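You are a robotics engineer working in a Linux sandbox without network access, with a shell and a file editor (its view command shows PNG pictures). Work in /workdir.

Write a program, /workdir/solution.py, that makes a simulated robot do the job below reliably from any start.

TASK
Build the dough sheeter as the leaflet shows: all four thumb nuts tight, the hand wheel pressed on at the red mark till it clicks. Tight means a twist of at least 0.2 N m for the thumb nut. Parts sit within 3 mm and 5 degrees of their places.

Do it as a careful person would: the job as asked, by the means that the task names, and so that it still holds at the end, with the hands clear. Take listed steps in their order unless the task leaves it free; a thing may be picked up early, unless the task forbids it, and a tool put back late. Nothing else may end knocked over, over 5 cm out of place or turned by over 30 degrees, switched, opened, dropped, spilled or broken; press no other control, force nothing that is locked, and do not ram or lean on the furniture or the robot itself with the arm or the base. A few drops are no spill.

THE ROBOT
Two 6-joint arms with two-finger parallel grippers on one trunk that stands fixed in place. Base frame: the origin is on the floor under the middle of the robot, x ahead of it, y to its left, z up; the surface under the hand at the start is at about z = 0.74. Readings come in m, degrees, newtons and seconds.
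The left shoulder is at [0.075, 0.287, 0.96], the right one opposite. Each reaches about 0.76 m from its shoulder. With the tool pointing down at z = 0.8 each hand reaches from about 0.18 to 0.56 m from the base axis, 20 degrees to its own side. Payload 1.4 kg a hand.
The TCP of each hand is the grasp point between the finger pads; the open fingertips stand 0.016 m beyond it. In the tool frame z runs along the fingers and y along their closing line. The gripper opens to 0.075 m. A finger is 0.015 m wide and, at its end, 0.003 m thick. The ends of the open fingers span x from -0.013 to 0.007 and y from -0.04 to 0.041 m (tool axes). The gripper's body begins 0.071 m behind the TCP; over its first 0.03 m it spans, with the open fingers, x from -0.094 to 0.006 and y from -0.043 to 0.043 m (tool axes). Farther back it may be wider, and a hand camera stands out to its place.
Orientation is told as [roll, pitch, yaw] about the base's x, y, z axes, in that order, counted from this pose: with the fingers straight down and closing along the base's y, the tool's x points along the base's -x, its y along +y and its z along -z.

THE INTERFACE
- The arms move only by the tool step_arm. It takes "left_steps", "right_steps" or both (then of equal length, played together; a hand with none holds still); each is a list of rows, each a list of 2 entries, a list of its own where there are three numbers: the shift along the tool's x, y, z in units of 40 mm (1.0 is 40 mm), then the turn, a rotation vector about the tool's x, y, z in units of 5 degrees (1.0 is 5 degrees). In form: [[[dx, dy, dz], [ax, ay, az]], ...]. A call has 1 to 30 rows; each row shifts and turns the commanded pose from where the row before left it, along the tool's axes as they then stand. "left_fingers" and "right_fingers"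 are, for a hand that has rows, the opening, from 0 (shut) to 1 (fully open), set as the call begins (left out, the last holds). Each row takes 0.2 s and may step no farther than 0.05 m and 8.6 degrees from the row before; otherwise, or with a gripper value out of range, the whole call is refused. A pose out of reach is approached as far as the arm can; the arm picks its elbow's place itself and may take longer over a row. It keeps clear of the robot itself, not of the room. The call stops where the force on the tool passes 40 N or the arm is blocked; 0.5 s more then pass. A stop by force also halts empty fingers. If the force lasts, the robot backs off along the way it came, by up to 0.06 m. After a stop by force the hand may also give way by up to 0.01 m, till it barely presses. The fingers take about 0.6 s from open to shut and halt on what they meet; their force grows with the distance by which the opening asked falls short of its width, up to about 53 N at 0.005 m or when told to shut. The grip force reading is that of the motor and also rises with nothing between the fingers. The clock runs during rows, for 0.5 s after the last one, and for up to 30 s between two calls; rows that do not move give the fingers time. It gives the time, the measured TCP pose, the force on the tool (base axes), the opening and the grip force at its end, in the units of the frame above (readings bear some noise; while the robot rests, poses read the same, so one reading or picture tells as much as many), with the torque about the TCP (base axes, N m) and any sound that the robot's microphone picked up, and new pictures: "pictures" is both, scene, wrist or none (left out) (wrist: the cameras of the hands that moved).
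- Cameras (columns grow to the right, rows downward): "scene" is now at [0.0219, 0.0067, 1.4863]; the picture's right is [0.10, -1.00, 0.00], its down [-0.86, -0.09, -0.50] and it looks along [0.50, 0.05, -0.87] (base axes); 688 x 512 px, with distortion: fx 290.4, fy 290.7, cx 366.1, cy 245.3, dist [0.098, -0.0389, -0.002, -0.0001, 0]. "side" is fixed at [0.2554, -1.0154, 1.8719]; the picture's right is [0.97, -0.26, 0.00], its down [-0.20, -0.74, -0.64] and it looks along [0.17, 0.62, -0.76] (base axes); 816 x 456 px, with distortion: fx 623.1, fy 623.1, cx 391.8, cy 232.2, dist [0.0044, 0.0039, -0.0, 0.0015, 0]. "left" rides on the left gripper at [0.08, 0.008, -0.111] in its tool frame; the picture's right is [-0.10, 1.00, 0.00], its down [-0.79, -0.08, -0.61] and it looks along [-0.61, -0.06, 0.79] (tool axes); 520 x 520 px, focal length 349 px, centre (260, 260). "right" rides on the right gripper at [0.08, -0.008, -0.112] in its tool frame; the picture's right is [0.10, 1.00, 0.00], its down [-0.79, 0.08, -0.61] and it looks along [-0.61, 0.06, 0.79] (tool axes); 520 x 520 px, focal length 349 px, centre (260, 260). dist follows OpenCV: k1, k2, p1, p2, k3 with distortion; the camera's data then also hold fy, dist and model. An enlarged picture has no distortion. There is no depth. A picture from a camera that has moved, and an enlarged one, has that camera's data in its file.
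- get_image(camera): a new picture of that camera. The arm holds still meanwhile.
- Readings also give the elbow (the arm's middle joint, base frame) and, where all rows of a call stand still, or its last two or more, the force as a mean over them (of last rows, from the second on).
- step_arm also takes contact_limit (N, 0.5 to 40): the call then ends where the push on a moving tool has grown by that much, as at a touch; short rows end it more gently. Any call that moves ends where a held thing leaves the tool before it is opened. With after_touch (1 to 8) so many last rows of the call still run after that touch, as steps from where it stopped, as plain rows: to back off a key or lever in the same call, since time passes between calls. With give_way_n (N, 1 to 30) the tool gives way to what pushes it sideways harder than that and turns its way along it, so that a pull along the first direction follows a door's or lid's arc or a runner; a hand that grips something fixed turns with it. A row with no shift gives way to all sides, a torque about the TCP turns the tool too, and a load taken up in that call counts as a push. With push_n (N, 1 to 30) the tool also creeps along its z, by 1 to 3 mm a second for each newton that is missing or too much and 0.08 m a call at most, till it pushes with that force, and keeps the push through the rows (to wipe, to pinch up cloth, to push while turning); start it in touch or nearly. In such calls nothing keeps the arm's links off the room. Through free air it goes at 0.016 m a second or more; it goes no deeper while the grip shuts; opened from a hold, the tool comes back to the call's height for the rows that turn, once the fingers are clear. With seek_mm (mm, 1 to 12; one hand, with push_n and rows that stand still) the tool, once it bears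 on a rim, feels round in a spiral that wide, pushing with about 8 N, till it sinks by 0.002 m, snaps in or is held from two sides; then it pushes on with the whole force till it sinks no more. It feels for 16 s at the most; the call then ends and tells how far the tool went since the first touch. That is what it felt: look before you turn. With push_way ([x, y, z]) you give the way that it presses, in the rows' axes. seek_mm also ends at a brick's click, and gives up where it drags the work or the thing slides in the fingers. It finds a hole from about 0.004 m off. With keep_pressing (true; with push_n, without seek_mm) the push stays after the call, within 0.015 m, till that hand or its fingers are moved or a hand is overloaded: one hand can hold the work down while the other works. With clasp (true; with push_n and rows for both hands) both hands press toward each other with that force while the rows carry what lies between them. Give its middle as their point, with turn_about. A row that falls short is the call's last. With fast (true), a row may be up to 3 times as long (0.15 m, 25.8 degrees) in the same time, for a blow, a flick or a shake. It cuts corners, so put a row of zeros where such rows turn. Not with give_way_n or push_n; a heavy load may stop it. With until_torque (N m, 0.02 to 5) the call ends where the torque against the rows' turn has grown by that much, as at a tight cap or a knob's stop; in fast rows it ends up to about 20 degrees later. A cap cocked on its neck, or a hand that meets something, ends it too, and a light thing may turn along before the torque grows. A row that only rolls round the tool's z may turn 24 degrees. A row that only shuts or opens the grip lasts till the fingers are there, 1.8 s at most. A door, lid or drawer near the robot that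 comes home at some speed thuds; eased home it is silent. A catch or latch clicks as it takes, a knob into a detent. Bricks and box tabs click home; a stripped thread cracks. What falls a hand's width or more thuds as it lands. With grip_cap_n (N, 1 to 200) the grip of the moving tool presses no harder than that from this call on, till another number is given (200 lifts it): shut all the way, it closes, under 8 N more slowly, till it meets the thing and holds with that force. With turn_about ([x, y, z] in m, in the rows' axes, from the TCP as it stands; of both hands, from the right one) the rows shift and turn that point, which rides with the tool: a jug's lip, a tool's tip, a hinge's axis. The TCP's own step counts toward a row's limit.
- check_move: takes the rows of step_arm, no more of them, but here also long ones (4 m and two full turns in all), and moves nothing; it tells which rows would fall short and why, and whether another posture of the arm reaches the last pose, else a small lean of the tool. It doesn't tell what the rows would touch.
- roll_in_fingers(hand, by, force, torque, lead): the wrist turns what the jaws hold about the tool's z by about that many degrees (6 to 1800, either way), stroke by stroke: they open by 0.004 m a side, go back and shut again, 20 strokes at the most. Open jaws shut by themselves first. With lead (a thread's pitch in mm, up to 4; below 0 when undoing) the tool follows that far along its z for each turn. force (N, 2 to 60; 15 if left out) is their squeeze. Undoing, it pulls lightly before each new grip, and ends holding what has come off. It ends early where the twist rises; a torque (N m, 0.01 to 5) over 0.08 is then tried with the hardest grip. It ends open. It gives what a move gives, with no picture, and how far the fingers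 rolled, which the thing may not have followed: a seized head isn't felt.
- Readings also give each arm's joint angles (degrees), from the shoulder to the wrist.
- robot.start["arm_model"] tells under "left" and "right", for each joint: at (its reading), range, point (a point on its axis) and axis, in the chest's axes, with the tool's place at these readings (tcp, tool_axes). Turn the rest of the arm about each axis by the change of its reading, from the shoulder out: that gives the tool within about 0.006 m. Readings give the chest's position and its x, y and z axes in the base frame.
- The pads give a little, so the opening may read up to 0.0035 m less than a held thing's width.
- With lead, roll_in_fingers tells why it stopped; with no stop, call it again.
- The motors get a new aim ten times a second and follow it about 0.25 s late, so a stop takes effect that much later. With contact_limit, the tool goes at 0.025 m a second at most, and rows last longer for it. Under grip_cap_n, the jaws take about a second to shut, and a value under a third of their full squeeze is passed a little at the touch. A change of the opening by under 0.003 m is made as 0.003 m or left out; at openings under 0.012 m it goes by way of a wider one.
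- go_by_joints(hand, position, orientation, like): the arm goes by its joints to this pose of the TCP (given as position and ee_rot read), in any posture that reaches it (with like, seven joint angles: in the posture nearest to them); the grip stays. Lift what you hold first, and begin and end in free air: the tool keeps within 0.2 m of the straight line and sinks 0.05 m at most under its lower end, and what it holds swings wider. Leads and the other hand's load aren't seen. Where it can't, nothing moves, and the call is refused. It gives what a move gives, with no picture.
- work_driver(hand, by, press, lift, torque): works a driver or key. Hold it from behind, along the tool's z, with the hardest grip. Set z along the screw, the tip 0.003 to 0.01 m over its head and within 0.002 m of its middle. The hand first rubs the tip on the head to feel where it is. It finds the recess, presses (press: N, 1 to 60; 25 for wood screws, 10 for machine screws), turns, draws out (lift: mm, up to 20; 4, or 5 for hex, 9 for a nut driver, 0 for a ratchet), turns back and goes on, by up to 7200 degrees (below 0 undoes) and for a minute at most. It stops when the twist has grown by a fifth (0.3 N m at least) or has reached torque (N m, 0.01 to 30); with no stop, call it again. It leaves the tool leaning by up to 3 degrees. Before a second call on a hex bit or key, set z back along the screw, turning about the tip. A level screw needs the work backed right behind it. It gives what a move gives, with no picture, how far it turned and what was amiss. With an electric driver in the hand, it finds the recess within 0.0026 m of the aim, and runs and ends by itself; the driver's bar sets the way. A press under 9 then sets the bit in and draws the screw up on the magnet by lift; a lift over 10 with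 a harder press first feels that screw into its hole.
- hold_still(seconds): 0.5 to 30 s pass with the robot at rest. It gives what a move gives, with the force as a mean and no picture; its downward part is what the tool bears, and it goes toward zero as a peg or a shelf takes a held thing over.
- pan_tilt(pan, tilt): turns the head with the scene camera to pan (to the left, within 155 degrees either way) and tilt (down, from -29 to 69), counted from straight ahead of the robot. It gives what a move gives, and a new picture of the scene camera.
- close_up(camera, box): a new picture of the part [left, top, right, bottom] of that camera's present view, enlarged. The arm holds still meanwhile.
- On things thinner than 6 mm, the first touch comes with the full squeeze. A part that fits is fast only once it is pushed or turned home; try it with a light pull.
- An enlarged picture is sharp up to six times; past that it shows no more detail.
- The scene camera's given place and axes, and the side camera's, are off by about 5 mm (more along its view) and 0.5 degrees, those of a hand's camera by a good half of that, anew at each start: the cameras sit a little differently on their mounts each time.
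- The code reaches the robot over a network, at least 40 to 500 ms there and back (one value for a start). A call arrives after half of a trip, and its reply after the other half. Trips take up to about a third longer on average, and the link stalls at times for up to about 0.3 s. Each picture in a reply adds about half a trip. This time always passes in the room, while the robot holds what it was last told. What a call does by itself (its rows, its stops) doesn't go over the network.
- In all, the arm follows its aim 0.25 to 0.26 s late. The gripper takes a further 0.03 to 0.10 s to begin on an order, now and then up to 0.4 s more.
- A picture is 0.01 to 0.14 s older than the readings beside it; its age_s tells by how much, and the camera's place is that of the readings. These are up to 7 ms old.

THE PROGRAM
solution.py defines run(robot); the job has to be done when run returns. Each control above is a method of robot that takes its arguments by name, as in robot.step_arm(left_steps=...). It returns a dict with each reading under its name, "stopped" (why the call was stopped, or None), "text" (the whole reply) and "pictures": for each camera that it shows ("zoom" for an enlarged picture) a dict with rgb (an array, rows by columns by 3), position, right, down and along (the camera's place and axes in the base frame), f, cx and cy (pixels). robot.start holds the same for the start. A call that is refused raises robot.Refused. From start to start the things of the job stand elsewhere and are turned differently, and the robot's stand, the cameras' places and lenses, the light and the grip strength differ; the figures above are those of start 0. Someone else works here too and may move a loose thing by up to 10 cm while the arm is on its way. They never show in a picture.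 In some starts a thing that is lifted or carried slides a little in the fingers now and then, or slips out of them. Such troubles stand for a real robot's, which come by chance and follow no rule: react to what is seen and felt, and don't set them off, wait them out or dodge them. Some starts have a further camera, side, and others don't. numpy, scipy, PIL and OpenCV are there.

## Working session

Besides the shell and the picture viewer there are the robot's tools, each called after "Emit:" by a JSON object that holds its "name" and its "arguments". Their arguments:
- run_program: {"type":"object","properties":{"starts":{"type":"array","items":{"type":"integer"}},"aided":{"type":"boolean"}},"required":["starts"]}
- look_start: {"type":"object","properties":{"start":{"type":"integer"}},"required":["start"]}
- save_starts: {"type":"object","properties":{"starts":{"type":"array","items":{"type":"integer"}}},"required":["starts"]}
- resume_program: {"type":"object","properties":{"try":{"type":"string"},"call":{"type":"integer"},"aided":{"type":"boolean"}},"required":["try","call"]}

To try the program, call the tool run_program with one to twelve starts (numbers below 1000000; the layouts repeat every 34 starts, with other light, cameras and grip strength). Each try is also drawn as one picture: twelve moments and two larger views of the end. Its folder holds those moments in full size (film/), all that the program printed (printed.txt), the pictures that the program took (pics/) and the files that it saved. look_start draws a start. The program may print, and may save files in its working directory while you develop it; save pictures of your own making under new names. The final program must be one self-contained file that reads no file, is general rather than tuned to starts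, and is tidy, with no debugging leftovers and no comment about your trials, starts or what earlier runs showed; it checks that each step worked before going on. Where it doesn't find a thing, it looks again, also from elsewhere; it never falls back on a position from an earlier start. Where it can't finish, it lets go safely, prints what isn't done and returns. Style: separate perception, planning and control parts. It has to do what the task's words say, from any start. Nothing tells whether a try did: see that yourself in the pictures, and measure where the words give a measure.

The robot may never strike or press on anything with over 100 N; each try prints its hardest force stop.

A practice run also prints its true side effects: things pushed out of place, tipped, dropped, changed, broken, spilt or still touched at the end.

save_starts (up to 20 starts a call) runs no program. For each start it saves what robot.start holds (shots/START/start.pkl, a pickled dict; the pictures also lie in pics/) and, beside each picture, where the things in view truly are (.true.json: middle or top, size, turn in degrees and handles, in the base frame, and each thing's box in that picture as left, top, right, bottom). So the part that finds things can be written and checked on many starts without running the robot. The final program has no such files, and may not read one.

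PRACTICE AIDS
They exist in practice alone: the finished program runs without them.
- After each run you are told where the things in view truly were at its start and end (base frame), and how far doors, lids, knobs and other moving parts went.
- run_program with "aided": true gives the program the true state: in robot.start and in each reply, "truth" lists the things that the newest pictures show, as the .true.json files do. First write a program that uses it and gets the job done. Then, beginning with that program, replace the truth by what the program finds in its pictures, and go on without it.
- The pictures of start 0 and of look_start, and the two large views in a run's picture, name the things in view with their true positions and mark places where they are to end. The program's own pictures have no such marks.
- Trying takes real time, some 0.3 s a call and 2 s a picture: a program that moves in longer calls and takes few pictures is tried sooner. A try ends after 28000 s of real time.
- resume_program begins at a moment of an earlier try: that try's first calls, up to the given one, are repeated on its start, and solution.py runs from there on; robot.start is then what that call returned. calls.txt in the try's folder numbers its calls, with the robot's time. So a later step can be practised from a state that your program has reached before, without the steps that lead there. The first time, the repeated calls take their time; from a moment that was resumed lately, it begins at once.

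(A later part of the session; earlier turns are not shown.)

```bash
cd /workdir; cat src/d_vision.py src/e_survey.py
```

```text
# ======================================================================================
# Perception: fitting shapes to the edges in a picture
# ======================================================================================

class View:
    """A picture without distortion; pose is the camera's place as best known (x right, y down, z along)."""

    def __init__(self, picture, pose=None):
        self.rgb = picture['rgb']
        self.f, self.centre = picture['f'], np.array([picture['cx'], picture['cy']]) - 0.5
        self.given = frame(picture['position'], Rotation.from_matrix(
            np.column_stack([picture['right'], picture['down'], picture['along']])).as_matrix())
        self.pose = self.given if pose is None else pose
        self.size = np.array(self.rgb.shape[1::-1])
        self.smooth = cv2.GaussianBlur(self.rgb.astype(np.float32), (0, 0), 0.8)
        self.floor = 0.2 * float(np.percentile(self.smooth[::4, ::4].mean(2), 85)) + 5
        self.blind = np.zeros(self.rgb.shape[:2], bool)
        self.maps, self.shares = (None, None), {}

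    def pixels(self, local):
        return self.centre + self.f * local[..., :2] / np.maximum(local[..., 2:], 1e-3)

    def project(self, points):
        return self.pixels(carry(inverse(self.pose), points))

    def shows(self, pixels, border=3):
        inside = ((pixels >= border) & (pixels < self.size - 1 - border)).all(-1)
        column, row = np.moveaxis(np.clip(np.rint(pixels), 0, self.size - 1).astype(int), -1, 0)
        return inside & ~self.blind[row, column]

    def sample(self, image, pixels):
        pixels = pixels.astype(np.float32)
        return cv2.remap(image, pixels[..., 0], pixels[..., 1], cv2.INTER_LINEAR, borderMode=cv2.BORDER_REPLICATE)

    def visible_edges(self, bodies, others=(), most=900):
        """Edge points, tangents and owners of the bodies, (shape, pose) pairs, that nothing hides."""
        eye, camera = self.pose[:3, 3], inverse(self.pose)
        found = [np.zeros((0, 7))]
        for k, (shape, at) in enumerate(bodies):
            p, t = shape.edges(carry(inverse(at), eye))
            found.append(np.column_stack([carry(at, p), t @ at[:3, :3].T, np.full(len(p), k)]))
        found = np.vstack(found)
        local = carry(camera, found[:, :3])
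        end_on = np.abs((unit(found[:, :3] - eye) * found[:, 3:6]).sum(1)) > 0.97
        found = thinned(found[(local[:, 2] > 0.02) & self.shows(self.pixels(local)) & ~end_on], 2 * most)
        for shape, at in list(bodies) + list(others):
            back = inverse(at)
            found = found[~shape.hides(carry(back, eye), carry(back, found[:, :3]))]
        found = thinned(found, most)
        return found[:, :3], found[:, 3:6], found[:, 6].astype(int)

    def normals(self, local, tangents):
        along = unit(self.pixels(local + 1e-4 * tangents) - self.pixels(local))
        return along[:, ::-1] * (-1, 1)

    def contrast(self, pixels, normals, reach):
        """Relative contrast across each edge at whole-pixel offsets from -reach to reach."""
        offsets = np.arange(-reach - 1, reach + 2)
        line = pixels[:, None] + offsets[None, :, None] * normals[:, None]
        along = (normals[:, ::-1] * (-1, 1))[:, None]
        before, here, after = (self.sample(self.smooth, line + k * along) for k in (-1.5, 0, 1.5))
        mean = (before + here + after) / 3
        across = np.linalg.norm(mean[:, 2:] - mean[:, :-2], axis=2) / 2
        sideways = np.linalg.norm(after - before, axis=2)[:, 1:-1] / 3
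        level = cv2.blur(mean.mean(2), (7, 1))[:, 1:-1] + self.floor
        return np.maximum(across - sideways, 0) / level * self.shows(line[:, 1:-1], 1)

    def match(self, pixels, normals, spread):
        """For each edge point the offset to the most likely edge in the picture, and a weight."""
        reach = int(np.ceil(2.5 * spread)) + 1
        c = self.contrast(pixels, normals, reach)
        left, mid, right = c[:, :-2], c[:, 1:-1], c[:, 2:]
        peak = (mid >= left) & (mid > right) & (mid > 0.02) & (left > 0) & (right > 0)
        offset = np.arange(1 - reach, reach) + 0.5 * (left - right) / np.minimum(left - 2 * mid + right, -1e-9) * peak
        strength = np.minimum(mid / 0.1, 1) * peak
        best = np.argmax(np.sqrt(np.minimum(mid, 0.25)) * strength * np.exp(-0.5 * (offset / spread) ** 2), 1)
        rows = np.arange(len(c))
        return offset[rows, best], strength[rows, best]

    def edge_maps(self, blur):
        """Contrast of the picture across edges of twelve directions, widened by blur pixels."""
        if self.maps[0] != blur:
            dx, dy = (cv2.Sobel(self.smooth, cv2.CV_32F, *d, ksize=3) / 8 for d in ((1, 0), (0, 1)))
            level = cv2.blur(self.smooth.mean(2), (7, 7)) + self.floor
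            xx, xy, yy = (dx * dx).sum(2), (dx * dy).sum(2), (dy * dy).sum(2)
            strength = np.minimum(np.sqrt(xx + yy) / level / 0.12, 1) * ~self.blind
            angle = 0.5 * np.arctan2(2 * xy, xx - yy)
            ways = ((strength * np.exp(3 * np.cos(2 * angle - k * np.pi / 6) - 3)).astype(np.float32) for k in range(12))
            self.maps = blur, np.array([cv2.GaussianBlur(w, (0, 0), blur) - 0.7 * cv2.blur(w, (int(12 * blur) | 1,) * 2)
                                        for w in ways])
        return self.maps[1]

    def slopes(self, local, normals, pivot):
        """How the edge points move across their edges with a twist about pivot (camera axes)."""
        z = local[:, 2:]
        pull = self.f / z * np.column_stack([normals, -(normals * local[:, :2]).sum(1, keepdims=True) / z])
        return np.stack([pull, np.cross(local - pivot, pull)], 1)

    def agreement(self, bodies, others=(), within=1.5):
        """For each body, how many of its visible edge points lie on an edge of the picture, and how many there are."""
        points, tangents, owner = self.visible_edges(bodies, others, 1500)
        hits = np.zeros(len(points))
        if len(points):
            local = carry(inverse(self.pose), points)
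            offset, weight = self.match(self.pixels(local), self.normals(local, tangents @ self.pose[:3, :3]), within)
            hits = (np.abs(offset) < within) * np.minimum(2 * weight, 1)
        return np.bincount(owner, hits, len(bodies)), np.bincount(owner, minlength=len(bodies))

    def share(self, bodies, others=(), within=1.5):
        hits, counts = self.agreement(bodies, others, within)
        return hits.sum() / (counts.sum() + 5)


def thinned(rows, most):
    return rows if len(rows) <= most else rows[np.linspace(0, len(rows) - 1, most).astype(int)]


def twist_pose(twist):
    return frame(twist[:3], rot_of(twist[3:]))


Fit = collections.namedtuple('Fit', 'motion covariance poses')


def fit_edges(views, bodies, others, pivot, sigma, slack=None, start=None, spreads=(5, 3, 2, 1.3)):
    """Lays the bodies on the edges in the views.

    They move as one group by a twist in the axes of the frame pivot, whose expected sizes (or covariance) sigma gives;
    where slack gives such sizes for each body, each also moves by itself in its own axes. The answer holds the group's
    motion (a pose to apply from the left), the covariance of its twist, and the bodies' poses before that motion.
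    """
    sizes = block_diag(*(np.linalg.cholesky(s) if np.ndim(s) == 2 else np.diag(np.maximum(s, 1e-7))
                         for s in [sigma] + list(slack or ())))
    twists = np.zeros(len(sizes))
    if start is not None:
        twists[:6] = start
    normal = np.eye(len(sizes))

    def state():
        own = [at @ twist_pose(twists[6 * k + 6:6 * k + 12]) if slack else at for k, (_, at) in enumerate(bodies)]
        return pivot @ twist_pose(twists[:6]) @ inverse(pivot), own

    def measure(view, points, tangents, owner, spread):
        motion, own = state()
        to_camera = inverse(view.pose) @ motion
        each = (to_camera @ np.array(own))[owner]
        local = np.einsum('nij,nj->ni', each[:, :3, :3], points) + each[:, :3, 3]
        normals = view.normals(local, np.einsum('nij,nj->ni', each[:, :3, :3], tangents))
        slopes = np.zeros((len(points), len(sizes) // 6, 2, 3))
        group = to_camera @ pivot
        slopes[:, 0] = view.slopes(local, normals, group[:3, 3]) @ view.pose[:3, :3].T @ pivot[:3, :3]
        if slack:
            slopes[np.arange(len(points)), owner + 1] = view.slopes(local, normals, each[:, :3, 3]) @ each[:, :3, :3]
        return (slopes.reshape(len(points), -1) @ sizes, *view.match(view.pixels(local), normals, spread))

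    for spread in spreads:
        motion, own = state()
        now = [(shape, motion @ at) for (shape, _), at in zip(bodies, own)]
        back = np.array([inverse(at) for _, at in now])
        seen = []
        for view in views:
            points, tangents, owner = view.visible_edges(now, others)
            if len(points) >= 8:
                seen.append((view, np.einsum('nij,nj->ni', back[owner, :3, :3], points) + back[owner, :3, 3],
                             np.einsum('nij,nj->ni', back[owner, :3, :3], tangents), owner))
        for _ in range(3 if seen else 0):
            slopes, offset, strength = (np.concatenate(x) for x in zip(*(measure(*one, spread) for one in seen)))
            step = np.zeros(len(sizes))
            for _ in range(3):
                weight = strength / (1 + ((offset - slopes @ step) / (0.7 * spread)) ** 2) ** 2 / (2 + spread ** 2)
                normal = slopes.T @ (slopes * weight[:, None]) + np.eye(len(sizes))
                step = np.linalg.solve(normal, slopes.T @ (weight * offset) - np.linalg.solve(sizes, twists))
            twists += sizes @ step
    motion, own = state()
    return Fit(motion, (sizes @ np.linalg.solve(normal, sizes.T))[:6, :6], own)


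def search_twist(view, bodies, others, pivot, twists, blur, keep=3):
    """Of many candidate twists (as in fit_edges), the few distinct ones whose edges fall best on the picture's."""
    points, tangents, _ = view.visible_edges(bodies, others, 300)
    if len(points) < 8:
        return [np.zeros(6)]
    maps = view.edge_maps(blur)
    points, tangents = carry(inverse(pivot), points), tangents @ pivot[:3, :3]
    to_camera = inverse(view.pose) @ pivot
    scores = np.zeros(len(twists))
    turns, group = np.unique(twists[:, 3:], axis=0, return_inverse=True)
    for k, turn in enumerate(turns):
        rows = np.flatnonzero(group.ravel() == k)
        turned = to_camera @ frame(rot=rot_of(turn))
        local = carry(turned, points)
        normals = view.normals(local, tangents @ turned[:3, :3].T)
        way = np.rint(np.arctan2(normals[:, 1], normals[:, 0]) / np.pi * 12).astype(int) % 12
        pixels = view.pixels(local[None] + (twists[rows, :3] @ to_camera[:3, :3].T)[:, None])
        inside = ((pixels >= 0) & (pixels < view.size - 1)).all(2)
        pixels = np.clip(np.rint(pixels), 0, view.size - 1).astype(int)
        scores[rows] = (maps[way[None], pixels[..., 1], pixels[..., 0]] * inside).mean(1)
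    chosen, seen = [], []
    for k in np.argsort(-scores)[:400]:
        pixels = view.pixels(carry(to_camera @ frame(twists[k, :3], rot_of(twists[k, 3:])), points[::8]))
        if all(np.linalg.norm(pixels - other, axis=1).mean() > 3 * blur for other in seen):
            chosen.append(twists[k])
            seen.append(pixels)
            if len(chosen) == keep:
                break
    return chosen


def twist_grid(*spans):
    """All combinations of six spans, each a pair (reach, step) or None."""
    values = [[0.0] if s is None else np.arange(-int(s[0] / s[1]), int(s[0] / s[1]) + 1) * s[1] for s in spans]
    return np.array(list(itertools.product(*values)))


# ======================================================================================
# Perception: finding the parts on the table with the head camera
# ======================================================================================

# Colours as logarithms relative to the table's: brightness, red over green, blue over green; then their spreads.
COLOURS = {'table': ((0, 0, 0), (0.3, 0.05, 0.07)), 'white': ((0.3, -0.1, 0.22), (0.22, 0.07, 0.09)),
           'black': ((-1.1, -0.12, 0.25), (0.35, 0.1, 0.14)), 'wood': ((-0.15, 0.13, -0.17), (0.3, 0.06, 0.09)),
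           'steel': ((-0.15, -0.11, 0.23), (0.3, 0.06, 0.08)), 'brass': ((-0.4, 0.16, -0.9), (0.5, 0.13, 0.3)),
           'red': ((-1.05, 0.8, 0.13), (0.5, 0.25, 0.2)), 'slate': ((-0.5, -0.18, 0.29), (0.25, 0.07, 0.09))}

Look = collections.namedtuple('Look', 'colour length width top turn rest probes')
KNOB = (44, 0, 36, 'red')
LOOKS = {
    'base': Look('slate', 180, 260, 10, 360, 0, [(-65, -109, 10, 'red'), (0, 0, 10, 'slate'), (-65, 109, 10, 'slate')]),
    'guard': Look('red', 240, 84, 4, 180, 0, [(-80, 0, 4, 'red'), (0, 0, 27, 'black'), (80, 0, 4, 'red')]),
    'drive': Look('steel', 180, 40, 30, 360, 26, [(125, 0, 10, 'red'), (-60, 0, 19, 'steel')]),
    'plain': Look('steel', 180, 40, 30, 180, 26, [(0, 0, 19, 'steel')]),
    'board': Look('wood', 170, 58, 8, 180, 0, [(-30, 0, 8, 'wood'), (30, 0, 8, 'wood')]),
    'wheel': Look('black', 100, 100, 10, 360, 0, [(0, 0, 25, 'black'), KNOB, KNOB]),
    'block': Look('pale', 80, 26, 30, 180, 0, [(-15, 0, 36, 'white'), (15, 0, 36, 'white')]),
    'clamp': Look('black', 80, 24, 16, 180, 0, [(-12, 0, 16, 'black'), (12, 0, 16, 'black')]),
    'spacer': Look('brass', 80, 24, 8, 180, 0, [(-12, 0, 8, 'brass'), (12, 0, 8, 'brass')]),
    'nut': Look('brass', 27, 27, 10, 0, 0, [(0, 8.5, 14, 'brass'), (0, -8.5, 14, 'brass')]),
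}
KIT = {'base': 1, 'guard': 1, 'drive': 1, 'plain': 1, 'board': 2, 'wheel': 1, 'block': 4, 'clamp': 2, 'spacer': 2, 'nut': 4}
FOUND_SHARE = 0.5


class Survey:
    """The table as seen from above, put together from enlarged pictures of the head camera."""

    CELL = 2 * MM
    CORNER = np.array([0.1, -0.8])
    CELLS = (450, 880)

    def __init__(self, views):
        self.views = views
        self.eye = views[0].pose[:3, 3]
        grid = np.moveaxis(np.indices(self.CELLS), 0, -1) * self.CELL + self.CORNER
        grid = np.dstack([grid, np.full(self.CELLS, TABLE_Z)])
        top, depth = np.zeros(grid.shape, np.float32), np.zeros(self.CELLS)
        for view in views:
            pixels = view.project(grid)
            inside = np.minimum(pixels, view.size - 1 - pixels).min(2) * view.shows(pixels)
            better = inside > depth
            top[better], depth[better] = view.sample(view.smooth, pixels)[better], inside[better]
        self.colours = self.classify(top, depth > 0)
        self.colours['pale'] = np.maximum.reduce([self.colours['white'], 0.8 * self.colours['steel'], 0.6 * self.colours['slate']])
        self.outline = self.table_outline()
        self.open = cv2.fillConvexPoly(np.zeros(self.CELLS, np.float32), self.cells_of(self.outline), 1)

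    @staticmethod
    def classify(top, seen):
        """How well each cell fits each of the colours."""
        logs = np.log(top + 4)
        tone = np.dstack([logs[..., 1], logs[..., 0] - logs[..., 1], logs[..., 2] - logs[..., 1]])
        warmth = tone[..., 1] - tone[..., 2]
        middle = np.median(tone[seen & (warmth > np.percentile(warmth[seen], 55))], 0)
        bare = (seen & (np.abs(tone - middle) < (0.7, 0.05, 0.08)).all(2)).astype(np.float32)
        weight = cv2.GaussianBlur(bare, (0, 0), 25)[..., None]
        tone -= (cv2.GaussianBlur(tone * bare[..., None], (0, 0), 25) + 1e-3 * middle) / (weight + 1e-3)
        return {name: (np.exp(-0.125 * (((tone - mean) / spread) ** 2).sum(2) ** 2) * seen).astype(np.float32)
                for name, (mean, spread) in COLOURS.items()}

    def cell_of(self, points):
        """The cell in which the camera sees these points."""
        k = (self.eye[2] - TABLE_Z) / (self.eye[2] - points[..., 2:])
        cell = (self.eye[:2] + k * (points[..., :2] - self.eye[:2]) - self.CORNER) / self.CELL
        return tuple(np.moveaxis(np.clip(np.rint(cell), 0, np.array(self.CELLS) - 1).astype(int), -1, 0))

    def place_of(self, cell, height):
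        k = 1 - height / (self.eye[2] - TABLE_Z)
        return self.eye[:2] + k * (np.array(cell) * self.CELL + self.CORNER - self.eye[:2])

    def cells_of(self, outline):
        return np.ascontiguousarray(np.rint((outline - self.CORNER) / self.CELL).astype(np.int32)[:, ::-1])

    def strike_out(self, shape, pose):
        """Leaves the cells that a known body covers out of further searches."""
        low, high = shape.low, np.minimum(shape.high, (1, 1, 12 * MM))
        rows, columns = self.cell_of(carry(pose, list(itertools.product(*zip(low, high)))))
        cv2.fillConvexPoly(self.open, cv2.convexHull(np.column_stack([columns, rows]).astype(np.int32)), 0)

    def table_outline(self):
        bare = cv2.morphologyEx((self.colours['table'] > 0.4).astype(np.uint8), cv2.MORPH_OPEN, np.ones((5, 5)))
        outline = max(cv2.findContours(bare, cv2.RETR_EXTERNAL, cv2.CHAIN_APPROX_SIMPLE)[0], key=cv2.contourArea)
        return (cv2.convexHull(outline)[:, 0, ::-1] * self.CELL + self.CORNER).astype(np.float32)

    def best_view(self, point):
        def depth(view):
            pixel = view.project(point)
            return np.minimum(pixel, view.size - pixel).min()
        return max(self.views, key=depth)

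    def patches(self, colour, length, width, yaws, count, ring=False):
        """The cells and yaws at which a patch of that size and colour stands out best."""
        reach = int((np.hypot(length, width) / 2 + 12) * MM / self.CELL)
        u, v = (np.indices((2 * reach + 1,) * 2) - reach) * self.CELL / MM
        best, way = np.full(self.CELLS, -1, np.float32), np.zeros(self.CELLS)
        for yaw in yaws:
            a, b = u * np.cos(yaw) + v * np.sin(yaw), v * np.cos(yaw) - u * np.sin(yaw)
            out = np.hypot(a, b) - length / 2 if length == width else np.maximum(abs(a) - length / 2, abs(b) - width / 2)
            inner, band = (out < 0) & (out > (-12 if ring else -1e3)), (out > 3) & (out < 12)
            score = cv2.filter2D(colour, -1, (inner / inner.sum() - 0.7 * band / band.sum()).astype(np.float32))
            way[score > best] = yaw
            best = np.maximum(best, score)
        found = []
        while len(found) < count and best.max() > 0.15:
            cell = np.unravel_index(np.argmax(best), self.CELLS)
            found.append((cell, way[cell]))
            cv2.circle(best, (int(cell[1]), int(cell[0])), int(max(width, 30) * 0.6 * MM / self.CELL), -1, -1)
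        return found

    def colour_share(self, kind, pose):
        probes = LOOKS[kind].probes
        rows, columns = self.cell_of(carry(pose, np.array([p[:3] for p in probes]) * MM))
        return np.mean([self.colours[p[3]][max(r - 1, 0):r + 2, max(c - 1, 0):c + 2].max()
                        for p, r, c in zip(probes, rows, columns)])

    def settle(self, kind, guess, others, shift, turn):
        """Fits a part that lies near the guess; gives its pose and the share of its edges that the picture bears out."""
        view, bodies, pivot = self.best_view(guess[:3, 3]), [(SHAPES[kind], guess)], frame(guess[:3, 3])
        size = np.linalg.norm(SHAPES[kind].high[:2])
        twists = twist_grid((shift, 2 * MM), (shift, 2 * MM), None, None, None, (turn, 2.5 * MM / size))
        results = []
        for start in search_twist(view, bodies, others, pivot, twists, 2, keep=2):
            fit = fit_edges([view], bodies, others, pivot, (0.01, 0.01, 0.003, 0.005, 0.005, 0.2 * (turn > 0)),
                            start=start, spreads=(3, 1.5))
            pose = fit.motion @ guess
            results.append((view.share([(SHAPES[kind], pose)], others), pose))
        share, pose = max(results, key=lambda r: r[0])
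        on_ray = self.eye + (pose[:3, 3] - self.eye) * (self.eye[2] - guess[2, 3]) / (self.eye[2] - pose[2, 3])
        return share, shifted(frame(guess[:3, 3], rot_z(yaw_of(pose) - yaw_of(guess)) @ guess[:3, :3]), on_ray - guess[:3, 3])

    def find(self, kind, count, known):
        """Up to count parts of a kind that lie on the table clear of the known bodies, the surest first."""
        look = LOOKS[kind]
        yaws = np.arange(0, 180, 9) * DEG if look.length != look.width else [0]
        colour = self.colours[look.colour] * self.open
        results = []
        for cell, yaw in self.patches(colour, look.length, look.width, yaws, count + 3, kind == 'wheel'):
            guesses = [flat(*self.place_of(cell, look.top * MM), yaw + turn * DEG, TABLE_Z + look.rest * MM)
                       for turn in np.arange(0, max(look.turn, 1), 6 if kind == 'wheel' else 180)]
            if kind == 'wheel':
                guesses = [max(guesses, key=lambda pose: self.colour_share(kind, pose))]
            for guess in guesses:
                if not is_taken(guess, known):
                    share, pose = self.settle(kind, guess, known, 12 * MM, 14 * DEG * (look.turn > 0))
                    results.append((share * (0.3 + 0.7 * self.colour_share(kind, pose)), pose))
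        found = []
        for share, pose in sorted(results, key=lambda r: -r[0]):
            if share > FOUND_SHARE and len(found) < count and not is_taken(pose, known + [(SHAPES[kind], p) for p in found]):
                found.append(pose)
                self.strike_out(SHAPES[kind], pose)
        return found

    def find_leaflet(self):
        """The leaflet is the large white stain on the table; the side of it that faces the robot is its foot."""
        stains = cv2.morphologyEx((self.colours['table'] < 0.3).astype(np.uint8) * self.open, cv2.MORPH_CLOSE, np.ones((5, 5)))
        count, labels = cv2.connectedComponents(cv2.morphologyEx(stains, cv2.MORPH_OPEN, np.ones((9, 9))).astype(np.uint8))
        paper = np.bincount(labels.ravel(), (self.colours['white'] * self.open).ravel(), count)[1:]
        if count < 2 or paper.max() * self.CELL ** 2 < 0.015:
            return None
        points = np.argwhere(labels == np.argmax(paper) + 1) * self.CELL + self.CORNER
        results = []
        hull = cv2.approxPolyDP(cv2.convexHull(points.astype(np.float32)), 8 * MM, True)[:, 0]
        for a, b in zip(hull, np.roll(hull, 1, 0)):
            yaw = wrapped(np.arctan2(*(b - a)[::-1]) - np.pi / 2, np.pi)
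            if abs(yaw) < 50 * DEG and np.linalg.norm(b - a) > 0.2 and (a + b)[0] / 2 < points[:, 0].mean():
                along = unit(b - a) * 0.21
                for middle in (a + along, b - along):
                    results.append(self.settle('leaflet', flat(*middle, yaw) @ LEAFLET_LEAN, (), 14 * MM, 2 * DEG))
        share, pose = max(results, key=lambda r: r[0], default=(0, None))
        if share < 0.3:
            return None
        self.strike_out(SHAPES['leaflet'], pose)
        return pose


def is_taken(pose, bodies):
    middle = pose[:3, 3] * (1, 1, 0) + (0, 0, max(pose[2, 3], TABLE_Z + 5 * MM))
    return any(shape.distance(carry(inverse(at), middle[None]))[0] < 6 * MM for shape, at in bodies)
```

```bash
cd /workdir; cat src/f_track.py src/h_control.py
```

```text
# ======================================================================================
# Perception: keeping track of the hands and the parts
# ======================================================================================

class ArmModel:
    """Where a tool truly is for given readings: a Kalman filter over the arm's errors, fed by the hand camera.

    The errors are: joint offsets (6), joint play (6), shift (3) and tilt (2) of the arm's root, twist of the tool (6).
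    """

    PLAY = np.array([0.002, 0.002, 0.002, 0.003, 0.003, 0.005])
    SIZES = np.r_[[0.022] * 6, PLAY, 0.012, 0.012, 0.006, [0.013] * 2, [0.0005] * 3, [0.003] * 3]

    def __init__(self, hand):
        self.hand = hand
        self.errors, self.covariance = np.zeros(len(self.SIZES)), np.diag(self.SIZES ** 2)

    @property
    def offsets(self):
        return self.errors[:6] + self.errors[6:12]

    @property
    def root(self):
        at = frame(arm_root(self.hand))
        return at @ twist_pose(np.r_[self.errors[12:17], 0]) @ inverse(at)

    def chain(self, q):
        chain, root = arm_chain(self.hand, q + self.offsets), self.root
        return Chain(root @ chain.tool @ twist_pose(self.errors[17:]), carry(root, chain.pivots), chain.axes @ root[:3, :3].T)

    def true_pose(self, q, read):
        return self.chain(q).tool @ inverse(arm_chain(self.hand, q).tool) @ read

    def joints_for(self, poses):
        """Joint readings for true tool poses, and the room that is left there: 0 at a limit, 1 or more at ease."""
        poses = inverse(self.root) @ poses @ inverse(twist_pose(self.errors[17:]))
        q, stretch = arm_joints(self.hand, poses)
        q = q - self.offsets
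        angle = np.minimum(np.minimum(q - JOINT_LOW, JOINT_HIGH - q).min(-1), INWARD_SWING + SIDE[self.hand] * q[..., 0])
        return q, np.minimum.reduce([angle / (15 * DEG), (stretch - MM) / (25 * MM), (body_clearance(poses) - 6 * MM) / (20 * MM)])

    def slopes(self, q, point):
        """How a frame at point that rides with the tool moves with each of the errors."""
        def turning(axes, about):
            return np.hstack([np.cross(axes, point - about), axes])

        chain = self.chain(q)
        joints, tool = turning(chain.axes, chain.pivots), chain.tool[:3, :3].T
        return np.vstack([joints, joints, np.eye(6)[:3], turning(np.eye(3)[:2], chain.pivots[0]),
                          np.hstack([tool, 0 * tool]), turning(tool, chain.tool[:3, 3])]).T

    def doubt(self, q, point):
        slopes = self.slopes(q, point)
        return slopes @ self.covariance @ slopes.T + np.diag(np.r_[[0.2 * MM] * 3, [0.04 * DEG] * 3] ** 2)

    def travel(self, angles):
        """The play of a joint is forgotten as that joint moves."""
        keep = np.ones(len(self.SIZES))
        keep[6:12] = np.exp(-np.abs(angles) / (25 * DEG) - 0.01)
        self.errors *= keep
        self.covariance = self.covariance * np.outer(keep, keep) + np.diag((1 - keep ** 2) * self.SIZES ** 2)

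    def loosen(self, by):
        """Admits that the arm may be bent by that many times its usual play."""
        self.covariance[6:12, 6:12] += np.diag((by * self.PLAY) ** 2)

    def learn(self, q, expected, seen, covariance):
        before = self.doubt(q, expected[:3, 3])
        gain = self.covariance @ self.slopes(q, expected[:3, 3]).T @ np.linalg.inv(before)
        self.errors += gain @ twist_between(expected, seen)
        self.covariance -= gain @ (before - covariance) @ gain.T


class Part:
    def __init__(self, kind, pose):
        self.kind, self.shape, self.pose = kind, SHAPES[kind], pose
        self.state = 'loose'  # or 'held', 'mounted', 'lost'
        self.failures = []

    @property
    def body(self):
        return self.shape, self.pose

    @property
    def at(self):
        return self.pose[:3, 3]


class World:
    """All that stands on the table, as last seen."""

    def __init__(self, outline):
        self.outline, self.parts = outline, []

    def add(self, kind, pose):
        self.parts.append(Part(kind, pose))
        return self.parts[-1]

    def of_kind(self, kind, state=None):
        return [part for part in self.parts if part.kind == kind and state in (None, part.state)]

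    @property
    def base(self):
        return self.of_kind('base')[0]

    def standing(self, but=None):
        return [part for part in self.parts if part.state in ('loose', 'mounted') and part is not but]

    def missing(self):
        """For each kind that is not all there, how many parts are wanting."""
        counts = {kind: count - sum(part.state != 'lost' for part in self.of_kind(kind)) for kind, count in KIT.items()}
        return {kind: count for kind, count in counts.items() if count > 0}


def take_stock(world, views):
    """Checks the loose parts against views of the head camera and looks for the missing ones; gives the views' error."""
    survey = Survey(views)
    if world.outline is None:
        world.outline = survey.outline
    for part in world.standing():
        view = survey.best_view(part.at)
        hits, counts = view.agreement([part.body], [other.body for other in world.standing(but=part)], 3)
        if part.state == 'loose' and part.kind in KIT and part.kind != 'base' and hits[0] < 0.55 * (counts[0] - 10):
            part.state = 'lost'
        else:
            survey.strike_out(*part.body)
    known = world.standing()
    leaflet = None if world.of_kind('leaflet') else survey.find_leaflet()
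    if leaflet is not None:
        world.add('leaflet', leaflet)
    for kind, count in world.missing().items():
        for pose in survey.find(kind, count, [part.body for part in world.standing() if part.kind != 'cradle']):
            part = min(world.of_kind(kind, 'lost'), key=lambda p: np.linalg.norm(p.at - pose[:3, 3]), default=None)
            part = part or world.add(kind, pose)
            part.pose, part.state = pose, 'loose'
    parts = world.standing()
    if not parts:
        return np.eye(4)
    slack = [np.zeros(6) if part in known else (0.01, 0.01, 0.01, 0.03, 0.03, 0.03) if part.kind == 'leaflet'
             else (0.01, 0.01, 0, 0, 0, 0.05) for part in parts]
    fit = fit_edges(views, [part.body for part in parts], (), views[0].pose, [0.005] * 3 + [0.009] * 3, slack, spreads=(3, 2, 1.3))
    for part, pose in zip(parts, fit.poses):
        part.pose = pose
    rollers = world.of_kind('plain', 'loose') + world.of_kind('drive', 'loose')
    if len(rollers) == 2 and not world.of_kind('cradle'):
        world.add('cradle', flat(*np.mean([roller.at[:2] for roller in rollers], 0), yaw_of(rollers[1].pose)))
    return fit.motion


SLACK = {'loose': (0.7 * MM, 0.7 * MM, 0.1 * MM, 0, 0, 0.5 * DEG), 'mounted': (0.3 * MM, 0.3 * MM, 0.2 * MM, 0, 0, 0.2 * DEG)}
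FOCUS_SLACK = (4 * MM, 4 * MM, 0.2 * MM, 0, 0, 4 * DEG)
SMALL_SLIP = (MM, 0.4 * MM, MM, 0.5 * DEG, 1 * DEG, 0.5 * DEG)
FRESH_SLIP = (2 * MM, MM, 2 * MM, 3 * DEG, 4 * DEG, 3 * DEG)
WIDE_SLIP = (6 * MM, MM, 6 * MM, 2 * DEG, 15 * DEG, 2 * DEG)


def place_camera(view, parts, others, doubt, focus=None):
    """Corrects a view's pose, known within doubt, by the parts that it shows, and the pose of the part in focus.

    Afterwards view.shares tells how well each of these parts is borne out. Gives the fit, or None where there is none.
    """
    pivot = frame(view.pose[:3, 3])
    counts = np.bincount(view.visible_edges([p.body for p in parts], others, 1500)[2], minlength=len(parts))
    parts = [part for part, count in zip(parts, counts) if count >= 10]
    if not parts:
        return None
    bodies = [part.body for part in parts]
    slack = [FOCUS_SLACK if part is focus else np.zeros(6) if part.kind == 'base' else SLACK[part.state] for part in parts]

    def attempt(start, spreads, widen):
        fit = fit_edges([view], bodies, others, pivot, doubt * widen, slack, start, spreads)
        hits, counts = view.agreement([(shape, fit.motion @ at) for (shape, _), at in zip(bodies, fit.poses)], others)
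        return hits.sum() / (counts.sum() + 10), fit, hits / (counts + 2), counts

    blur = np.sqrt(np.trace(doubt[3:, 3:]))
    results = [attempt(None, (4, 2, 1.3), 1)]
    if results[0][0] < 0.7 or blur > 0.9 * DEG:
        results.append(attempt(None, (12, 8, 5, 3, 1.5), 2))
    if blur > 0.9 * DEG or max(result[0] for result in results) < 0.45:
        twists = twist_grid(*[None] * 3, *[(np.clip(3.5 * blur, 3 * DEG, 9 * DEG), 0.9 * DEG)] * 3)
        results += [attempt(start, (8, 8, 5, 3, 1.5), 2) for start in search_twist(view, bodies, others, pivot, twists, 4)]
    share, fit, shares, counts = max(results, key=lambda result: result[0] + 0.03 * (result is results[0]))
    view.shares.update({part: s for part, s, count in zip(parts, shares, counts) if count >= 15})
    if share < 0.45:
        return None
    view.pose = inverse(fit.motion) @ view.pose
    if view.shares.get(focus, 0) > FOUND_SHARE:
        focus.pose = fit.poses[parts.index(focus)]
    return fit


def look_around(view, part, others):
    """Searches the surroundings of a loose part's expected place for a pose that the view bears out better."""
    expected, pivot = part.pose, frame(part.at)
    turns = None if part.kind == 'nut' else (55 * DEG, 3 * MM / np.linalg.norm(part.shape.high[:2]))
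    twists = twist_grid(*[(42 * MM, 3 * MM)] * 2, None, None, None, turns)
    for start in search_twist(view, [part.body], others, pivot, twists, 4):
        sizes = (0.03, 0.03, 0, 0, 0, 0.6 * bool(turns))
        pose = fit_edges([view], [(part.shape, expected)], others, pivot, sizes, start=start).motion @ expected
        share = view.share([(part.shape, pose)], others)
        if share > max(view.shares.get(part, 0) + 0.05, FOUND_SHARE + 0.1) and not is_taken(pose, others):
            view.shares[part], part.pose = share, pose


class HeadEye:
    """The head camera, whose error on its mount is learnt from the first survey."""

    DOUBT = np.diag(np.r_[[MM] * 3, [0.12 * DEG] * 3] ** 2)

    def __init__(self):
        self.whole, self.error = None, np.eye(4)

    def box(self, point, half):
        """The part of the present picture around a point, as wide as the angle half to either side."""
        half = max(half * self.whole.f, self.whole.size[0] / 12) * self.whole.size / self.whole.size[0]
        middle = np.clip(self.whole.project(point), half, self.whole.size - half)
        return [int(v) for v in np.r_[middle - half, middle + half]]

    def view(self, picture, chains=()):
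        """An enlarged picture, blind where the arms are."""
        view = View(picture)
        view.pose = self.whole.given @ self.error @ inverse(self.whole.given) @ view.given
        mask = np.zeros(view.blind.shape, np.uint8)
        for hand, chain, opening in chains:
            points = hand_points(hand, int(opening / MM))
            x, y, z = points.T
            groups = [(z > -0.058) & (y > 0), (z > -0.058) & (y < 0), (z < -0.056) & (x < 0.01), (z < -0.09) & (x > 0.06)]
            lumps = [carry(chain.tool, points[group]) for group in groups]
            lumps += [np.vstack([a + 0.05 * BALL, b + 0.05 * BALL]) for a, b in zip(chain.pivots[1:4], chain.pivots[2:5])]
            for lump in lumps:
                cv2.fillConvexPoly(mask, cv2.convexHull(np.clip(view.project(lump), -1e4, 1e4).astype(np.int32)), 1)
        view.blind = mask > 0
        return view

    def correct(self, motion):
        self.error = inverse(self.whole.given) @ inverse(motion) @ self.whole.given @ self.error


class HandEye:
    """A hand camera: from its pictures come its own true place, that of the part in the hand and those of the others."""

    def __init__(self, hand, model, start):
        self.hand, self.model = hand, model
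        self.told = inverse(read_pose(hand, start)) @ View(start['pictures'][hand]).given
        self.mount = self.told

    def view(self, reading):
        view = View(reading['pictures'][self.hand])
        view.joints, view.opening = read_joints(self.hand, reading), reading[self.hand + '_gripper_width']
        view.pose = self.model.true_pose(view.joints, view.given @ inverse(self.told)) @ self.mount
        return view

    def calibrate(self, readings):
        """Finds how the camera sits on its mount from the outlines of the open fingers."""
        views = [self.view(reading) for reading in readings]
        for view in views:
            view.pose = self.told
        fingers = [(finger_outlines(views[0].opening), np.eye(4))]
        starts = search_twist(views[0], fingers, (), self.told, twist_grid(*[(5 * MM, MM)] * 2, (9 * MM, 1.5 * MM), *[None] * 3), 2)
        fits = [fit_edges(views, fingers, (), self.told, (0.002, 0.002, 0.004, 0.004, 0.004, 0.004), start=start) for start in starts]
        best = max(fits, key=lambda fit: sum(view.share([(fingers[0][0], fit.motion)]) for view in views))
        self.mount = inverse(best.motion) @ self.told

    def hide_hand(self, view):
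        def pixels(points):
            return np.rint(view.pixels(carry(inverse(self.mount), points))).astype(np.int32)

        mask = np.zeros(view.blind.shape, np.uint8)
        edge = pixels(SLIDE_EDGE)
        shapes = [pixels(finger) for finger in both_fingers(FINGER_OUTER[::-1] + FINGER_INNER + FINGER_ROOT, view.opening)]
        for shape in shapes + [np.vstack([edge, edge[::-1] + (0, 400)]).astype(np.int32)]:
            cv2.fillPoly(mask, [shape], 1)
        view.blind = cv2.dilate(mask, np.ones((7, 7))) > 0

    def locate(self, view, parts, others, focus=None):
        """Finds the camera's place among the parts, and with it the place of the part in focus; tells if that worked."""
        expected = view.pose
        placing = place_camera(view, parts, others, self.model.doubt(view.joints, expected[:3, 3]), focus)
        if placing:
            self.model.learn(view.joints, expected, view.pose, placing.covariance)
        return placing is not None

    def weigh_grip(self, views, part, grip, others, sigma):
        """The pose of a held part in the tool's frame, starting from grip, and how well the pictures bear it out."""
        tool = views[0].pose @ inverse(self.mount)
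        bodies, pivot = [(part.shape, tool @ grip)], tool @ frame((0, 0, 6 * MM))

        def attempt(start, sizes):
            pose = fit_edges(views, bodies, others, pivot, sizes, start=start, spreads=(4, 2, 1.3)).motion @ tool @ grip
            hits, counts = np.sum([view.agreement([(part.shape, pose)], others) for view in views], 0).ravel()
            return hits / (counts + 5), inverse(tool) @ pose

        results = [attempt(None, sigma)]
        if results[0][0] < 0.68:
            twists = twist_grid((9 * MM, 1.5 * MM), None, (9 * MM, 1.5 * MM), None, (21 * DEG, 1.5 * DEG), None)
            for start in search_twist(views[0], bodies, others, pivot, twists, 2):
                share, found = attempt(start, WIDE_SLIP)
                results.append((share - 0.06, found))
        return max(results, key=lambda result: result[0])


# ======================================================================================
# Control: moving an arm to true poses
# ======================================================================================

class Setback(Exception):
    """A step did not go as planned."""


class Link:
    """The robot's controls, with its latest readings."""

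    def __init__(self, robot):
        self.robot, self.reading, self.heard = robot, robot.start, ''

    def call(self, control, **arguments):
        try:
            reply = getattr(self.robot, control)(**arguments)
        except self.robot.Refused as refusal:
            raise Setback(f'{control} was refused: {refusal}')
        if 'left_position' in reply:
            self.reading = reply
        self.heard += str(reply.get('heard') or '')
        return reply


def rows_through(poses):
    steps = [inverse(a) @ b for a, b in zip(poses, poses[1:])]
    return [[(step[:3, 3] / 0.04).tolist(), (vector_of(step[:3, :3]) / (5 * DEG)).tolist()] for step in steps]


STILL = [[0.0, 0.0, 0.0], [0.0, 0.0, 0.0]]


class Arm:
    def __init__(self, link, hand):
        self.link, self.hand = link, hand
        self.model = ArmModel(hand)
        self.eye = HandEye(hand, self.model, link.reading)
        self.part, self.grip, self.leg, self.calibrated = None, None, None, False

    def reads(self, name):
        return self.link.reading[f'{self.hand}_{name}']

    @property
    def joints(self):
        return read_joints(self.hand, self.link.reading)

    @property
    def pose(self):
        return self.model.true_pose(self.joints, read_pose(self.hand, self.link.reading))

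    @property
    def opening(self):
        return self.reads('gripper_width')

    def step(self, rows, opening=None, **options):
        """Plays the rows; tells why they were stopped, if they were."""
        if opening is not None:
            options[self.hand + '_fingers'] = float(np.clip(opening / FULL_OPENING, 0, 1))
        for k in range(0, len(rows), 30):
            before = self.joints
            stopped = self.link.call('step_arm', **{self.hand + '_steps': rows[k:k + 30]}, **options)['stopped']
            self.model.travel(self.joints - before)
            if self.part and abs(self.opening - self.leg.grasp.width) > 5.5 * MM:
                self.part.state, self.part.pose, self.part = 'lost', self.pose @ self.grip, None
                raise Setback('the part slipped out of the fingers')
            if stopped:
                return stopped
        return None

    def follow(self, q, pace, **options):
        """Goes along finely spaced joint angles, starting and stopping gently; pace is the share of the top speed."""
        poses = arm_chain(self.hand, q).tool
        lengths = np.r_[0, np.cumsum([max(shift / 0.04, turn / (7 * DEG), 1e-6) for shift, turn in map(gap_between, poses, poses[1:])])]
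        count = int(np.ceil(lengths[-1] / pace))
        if count > 1:
            count += 2
        speeds = np.minimum(np.minimum(np.arange(count), np.arange(count)[::-1]) + 1, 3)
        marks = np.cumsum(speeds) / speeds.sum() * lengths[-1]
        q = np.column_stack([np.interp(marks, lengths, column) for column in q.T])
        return self.step(rows_through([read_pose(self.hand, self.link.reading), *arm_chain(self.hand, q).tool]), **options)

    def swing(self, waypoints, pace=0.9, **options):
        return self.follow(joint_path(waypoints, 2 * DEG), pace, **options)

    def glide(self, pose, pace=0.3, **options):
        """Takes the tool straight to a true pose."""
        start = self.pose
        twist = twist_between(start, pose)
        q, room = self.model.joints_for(np.array([nudged(start, k * twist) for k in np.linspace(0, 1, 9)]))
        if room[-1] < -0.1:
            raise Setback('a pose is out of reach')
        return self.follow(q, pace, **options)

    def settle(self, pose, within=0.5 * MM, tries=4):
        """Glides to a pose and works off what the soft joints leave over."""
        for _ in range(tries):
            shift, turn = gap_between(self.pose, pose)
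            if shift < within and turn < within / 0.1:
                return True
            if self.glide(pose):
                raise Setback('the hand met something')
        return False

    def set_opening(self, opening, **options):
        return self.step([STILL], opening, **options)

    def nudge(self, shift, count=1, press=None, rests=0):
        """Shifts the commanded pose count times, whatever holds the tool back; with press, bears down meanwhile."""
        to_tool = self.pose[:3, :3].T
        options = {'push_n': press, 'push_way': (to_tool @ -UP).tolist()} if press else {}
        return self.step([[(to_tool @ shift / 0.04).tolist(), STILL[1]]] * count + [STILL] * rests, **options)

    def twirl(self, poses, opening):
        """Opens or shuts the fingers, then shifts the commanded pose briskly as from one of the true poses to the next."""
        read = arm_chain(self.hand, self.model.joints_for(poses)[0]).tool
        return self.step([STILL] + rows_through(read), opening, fast=True)

    def turn_about(self, point, angle):
        """Turns the commanded pose a little about the upright through a point, and waits for the readings to settle."""
        turn = frame(point, rot_z(angle)) @ frame(-point)
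        return self.step(rows_through([self.pose, turn @ self.pose]) + [STILL] * 2)
```

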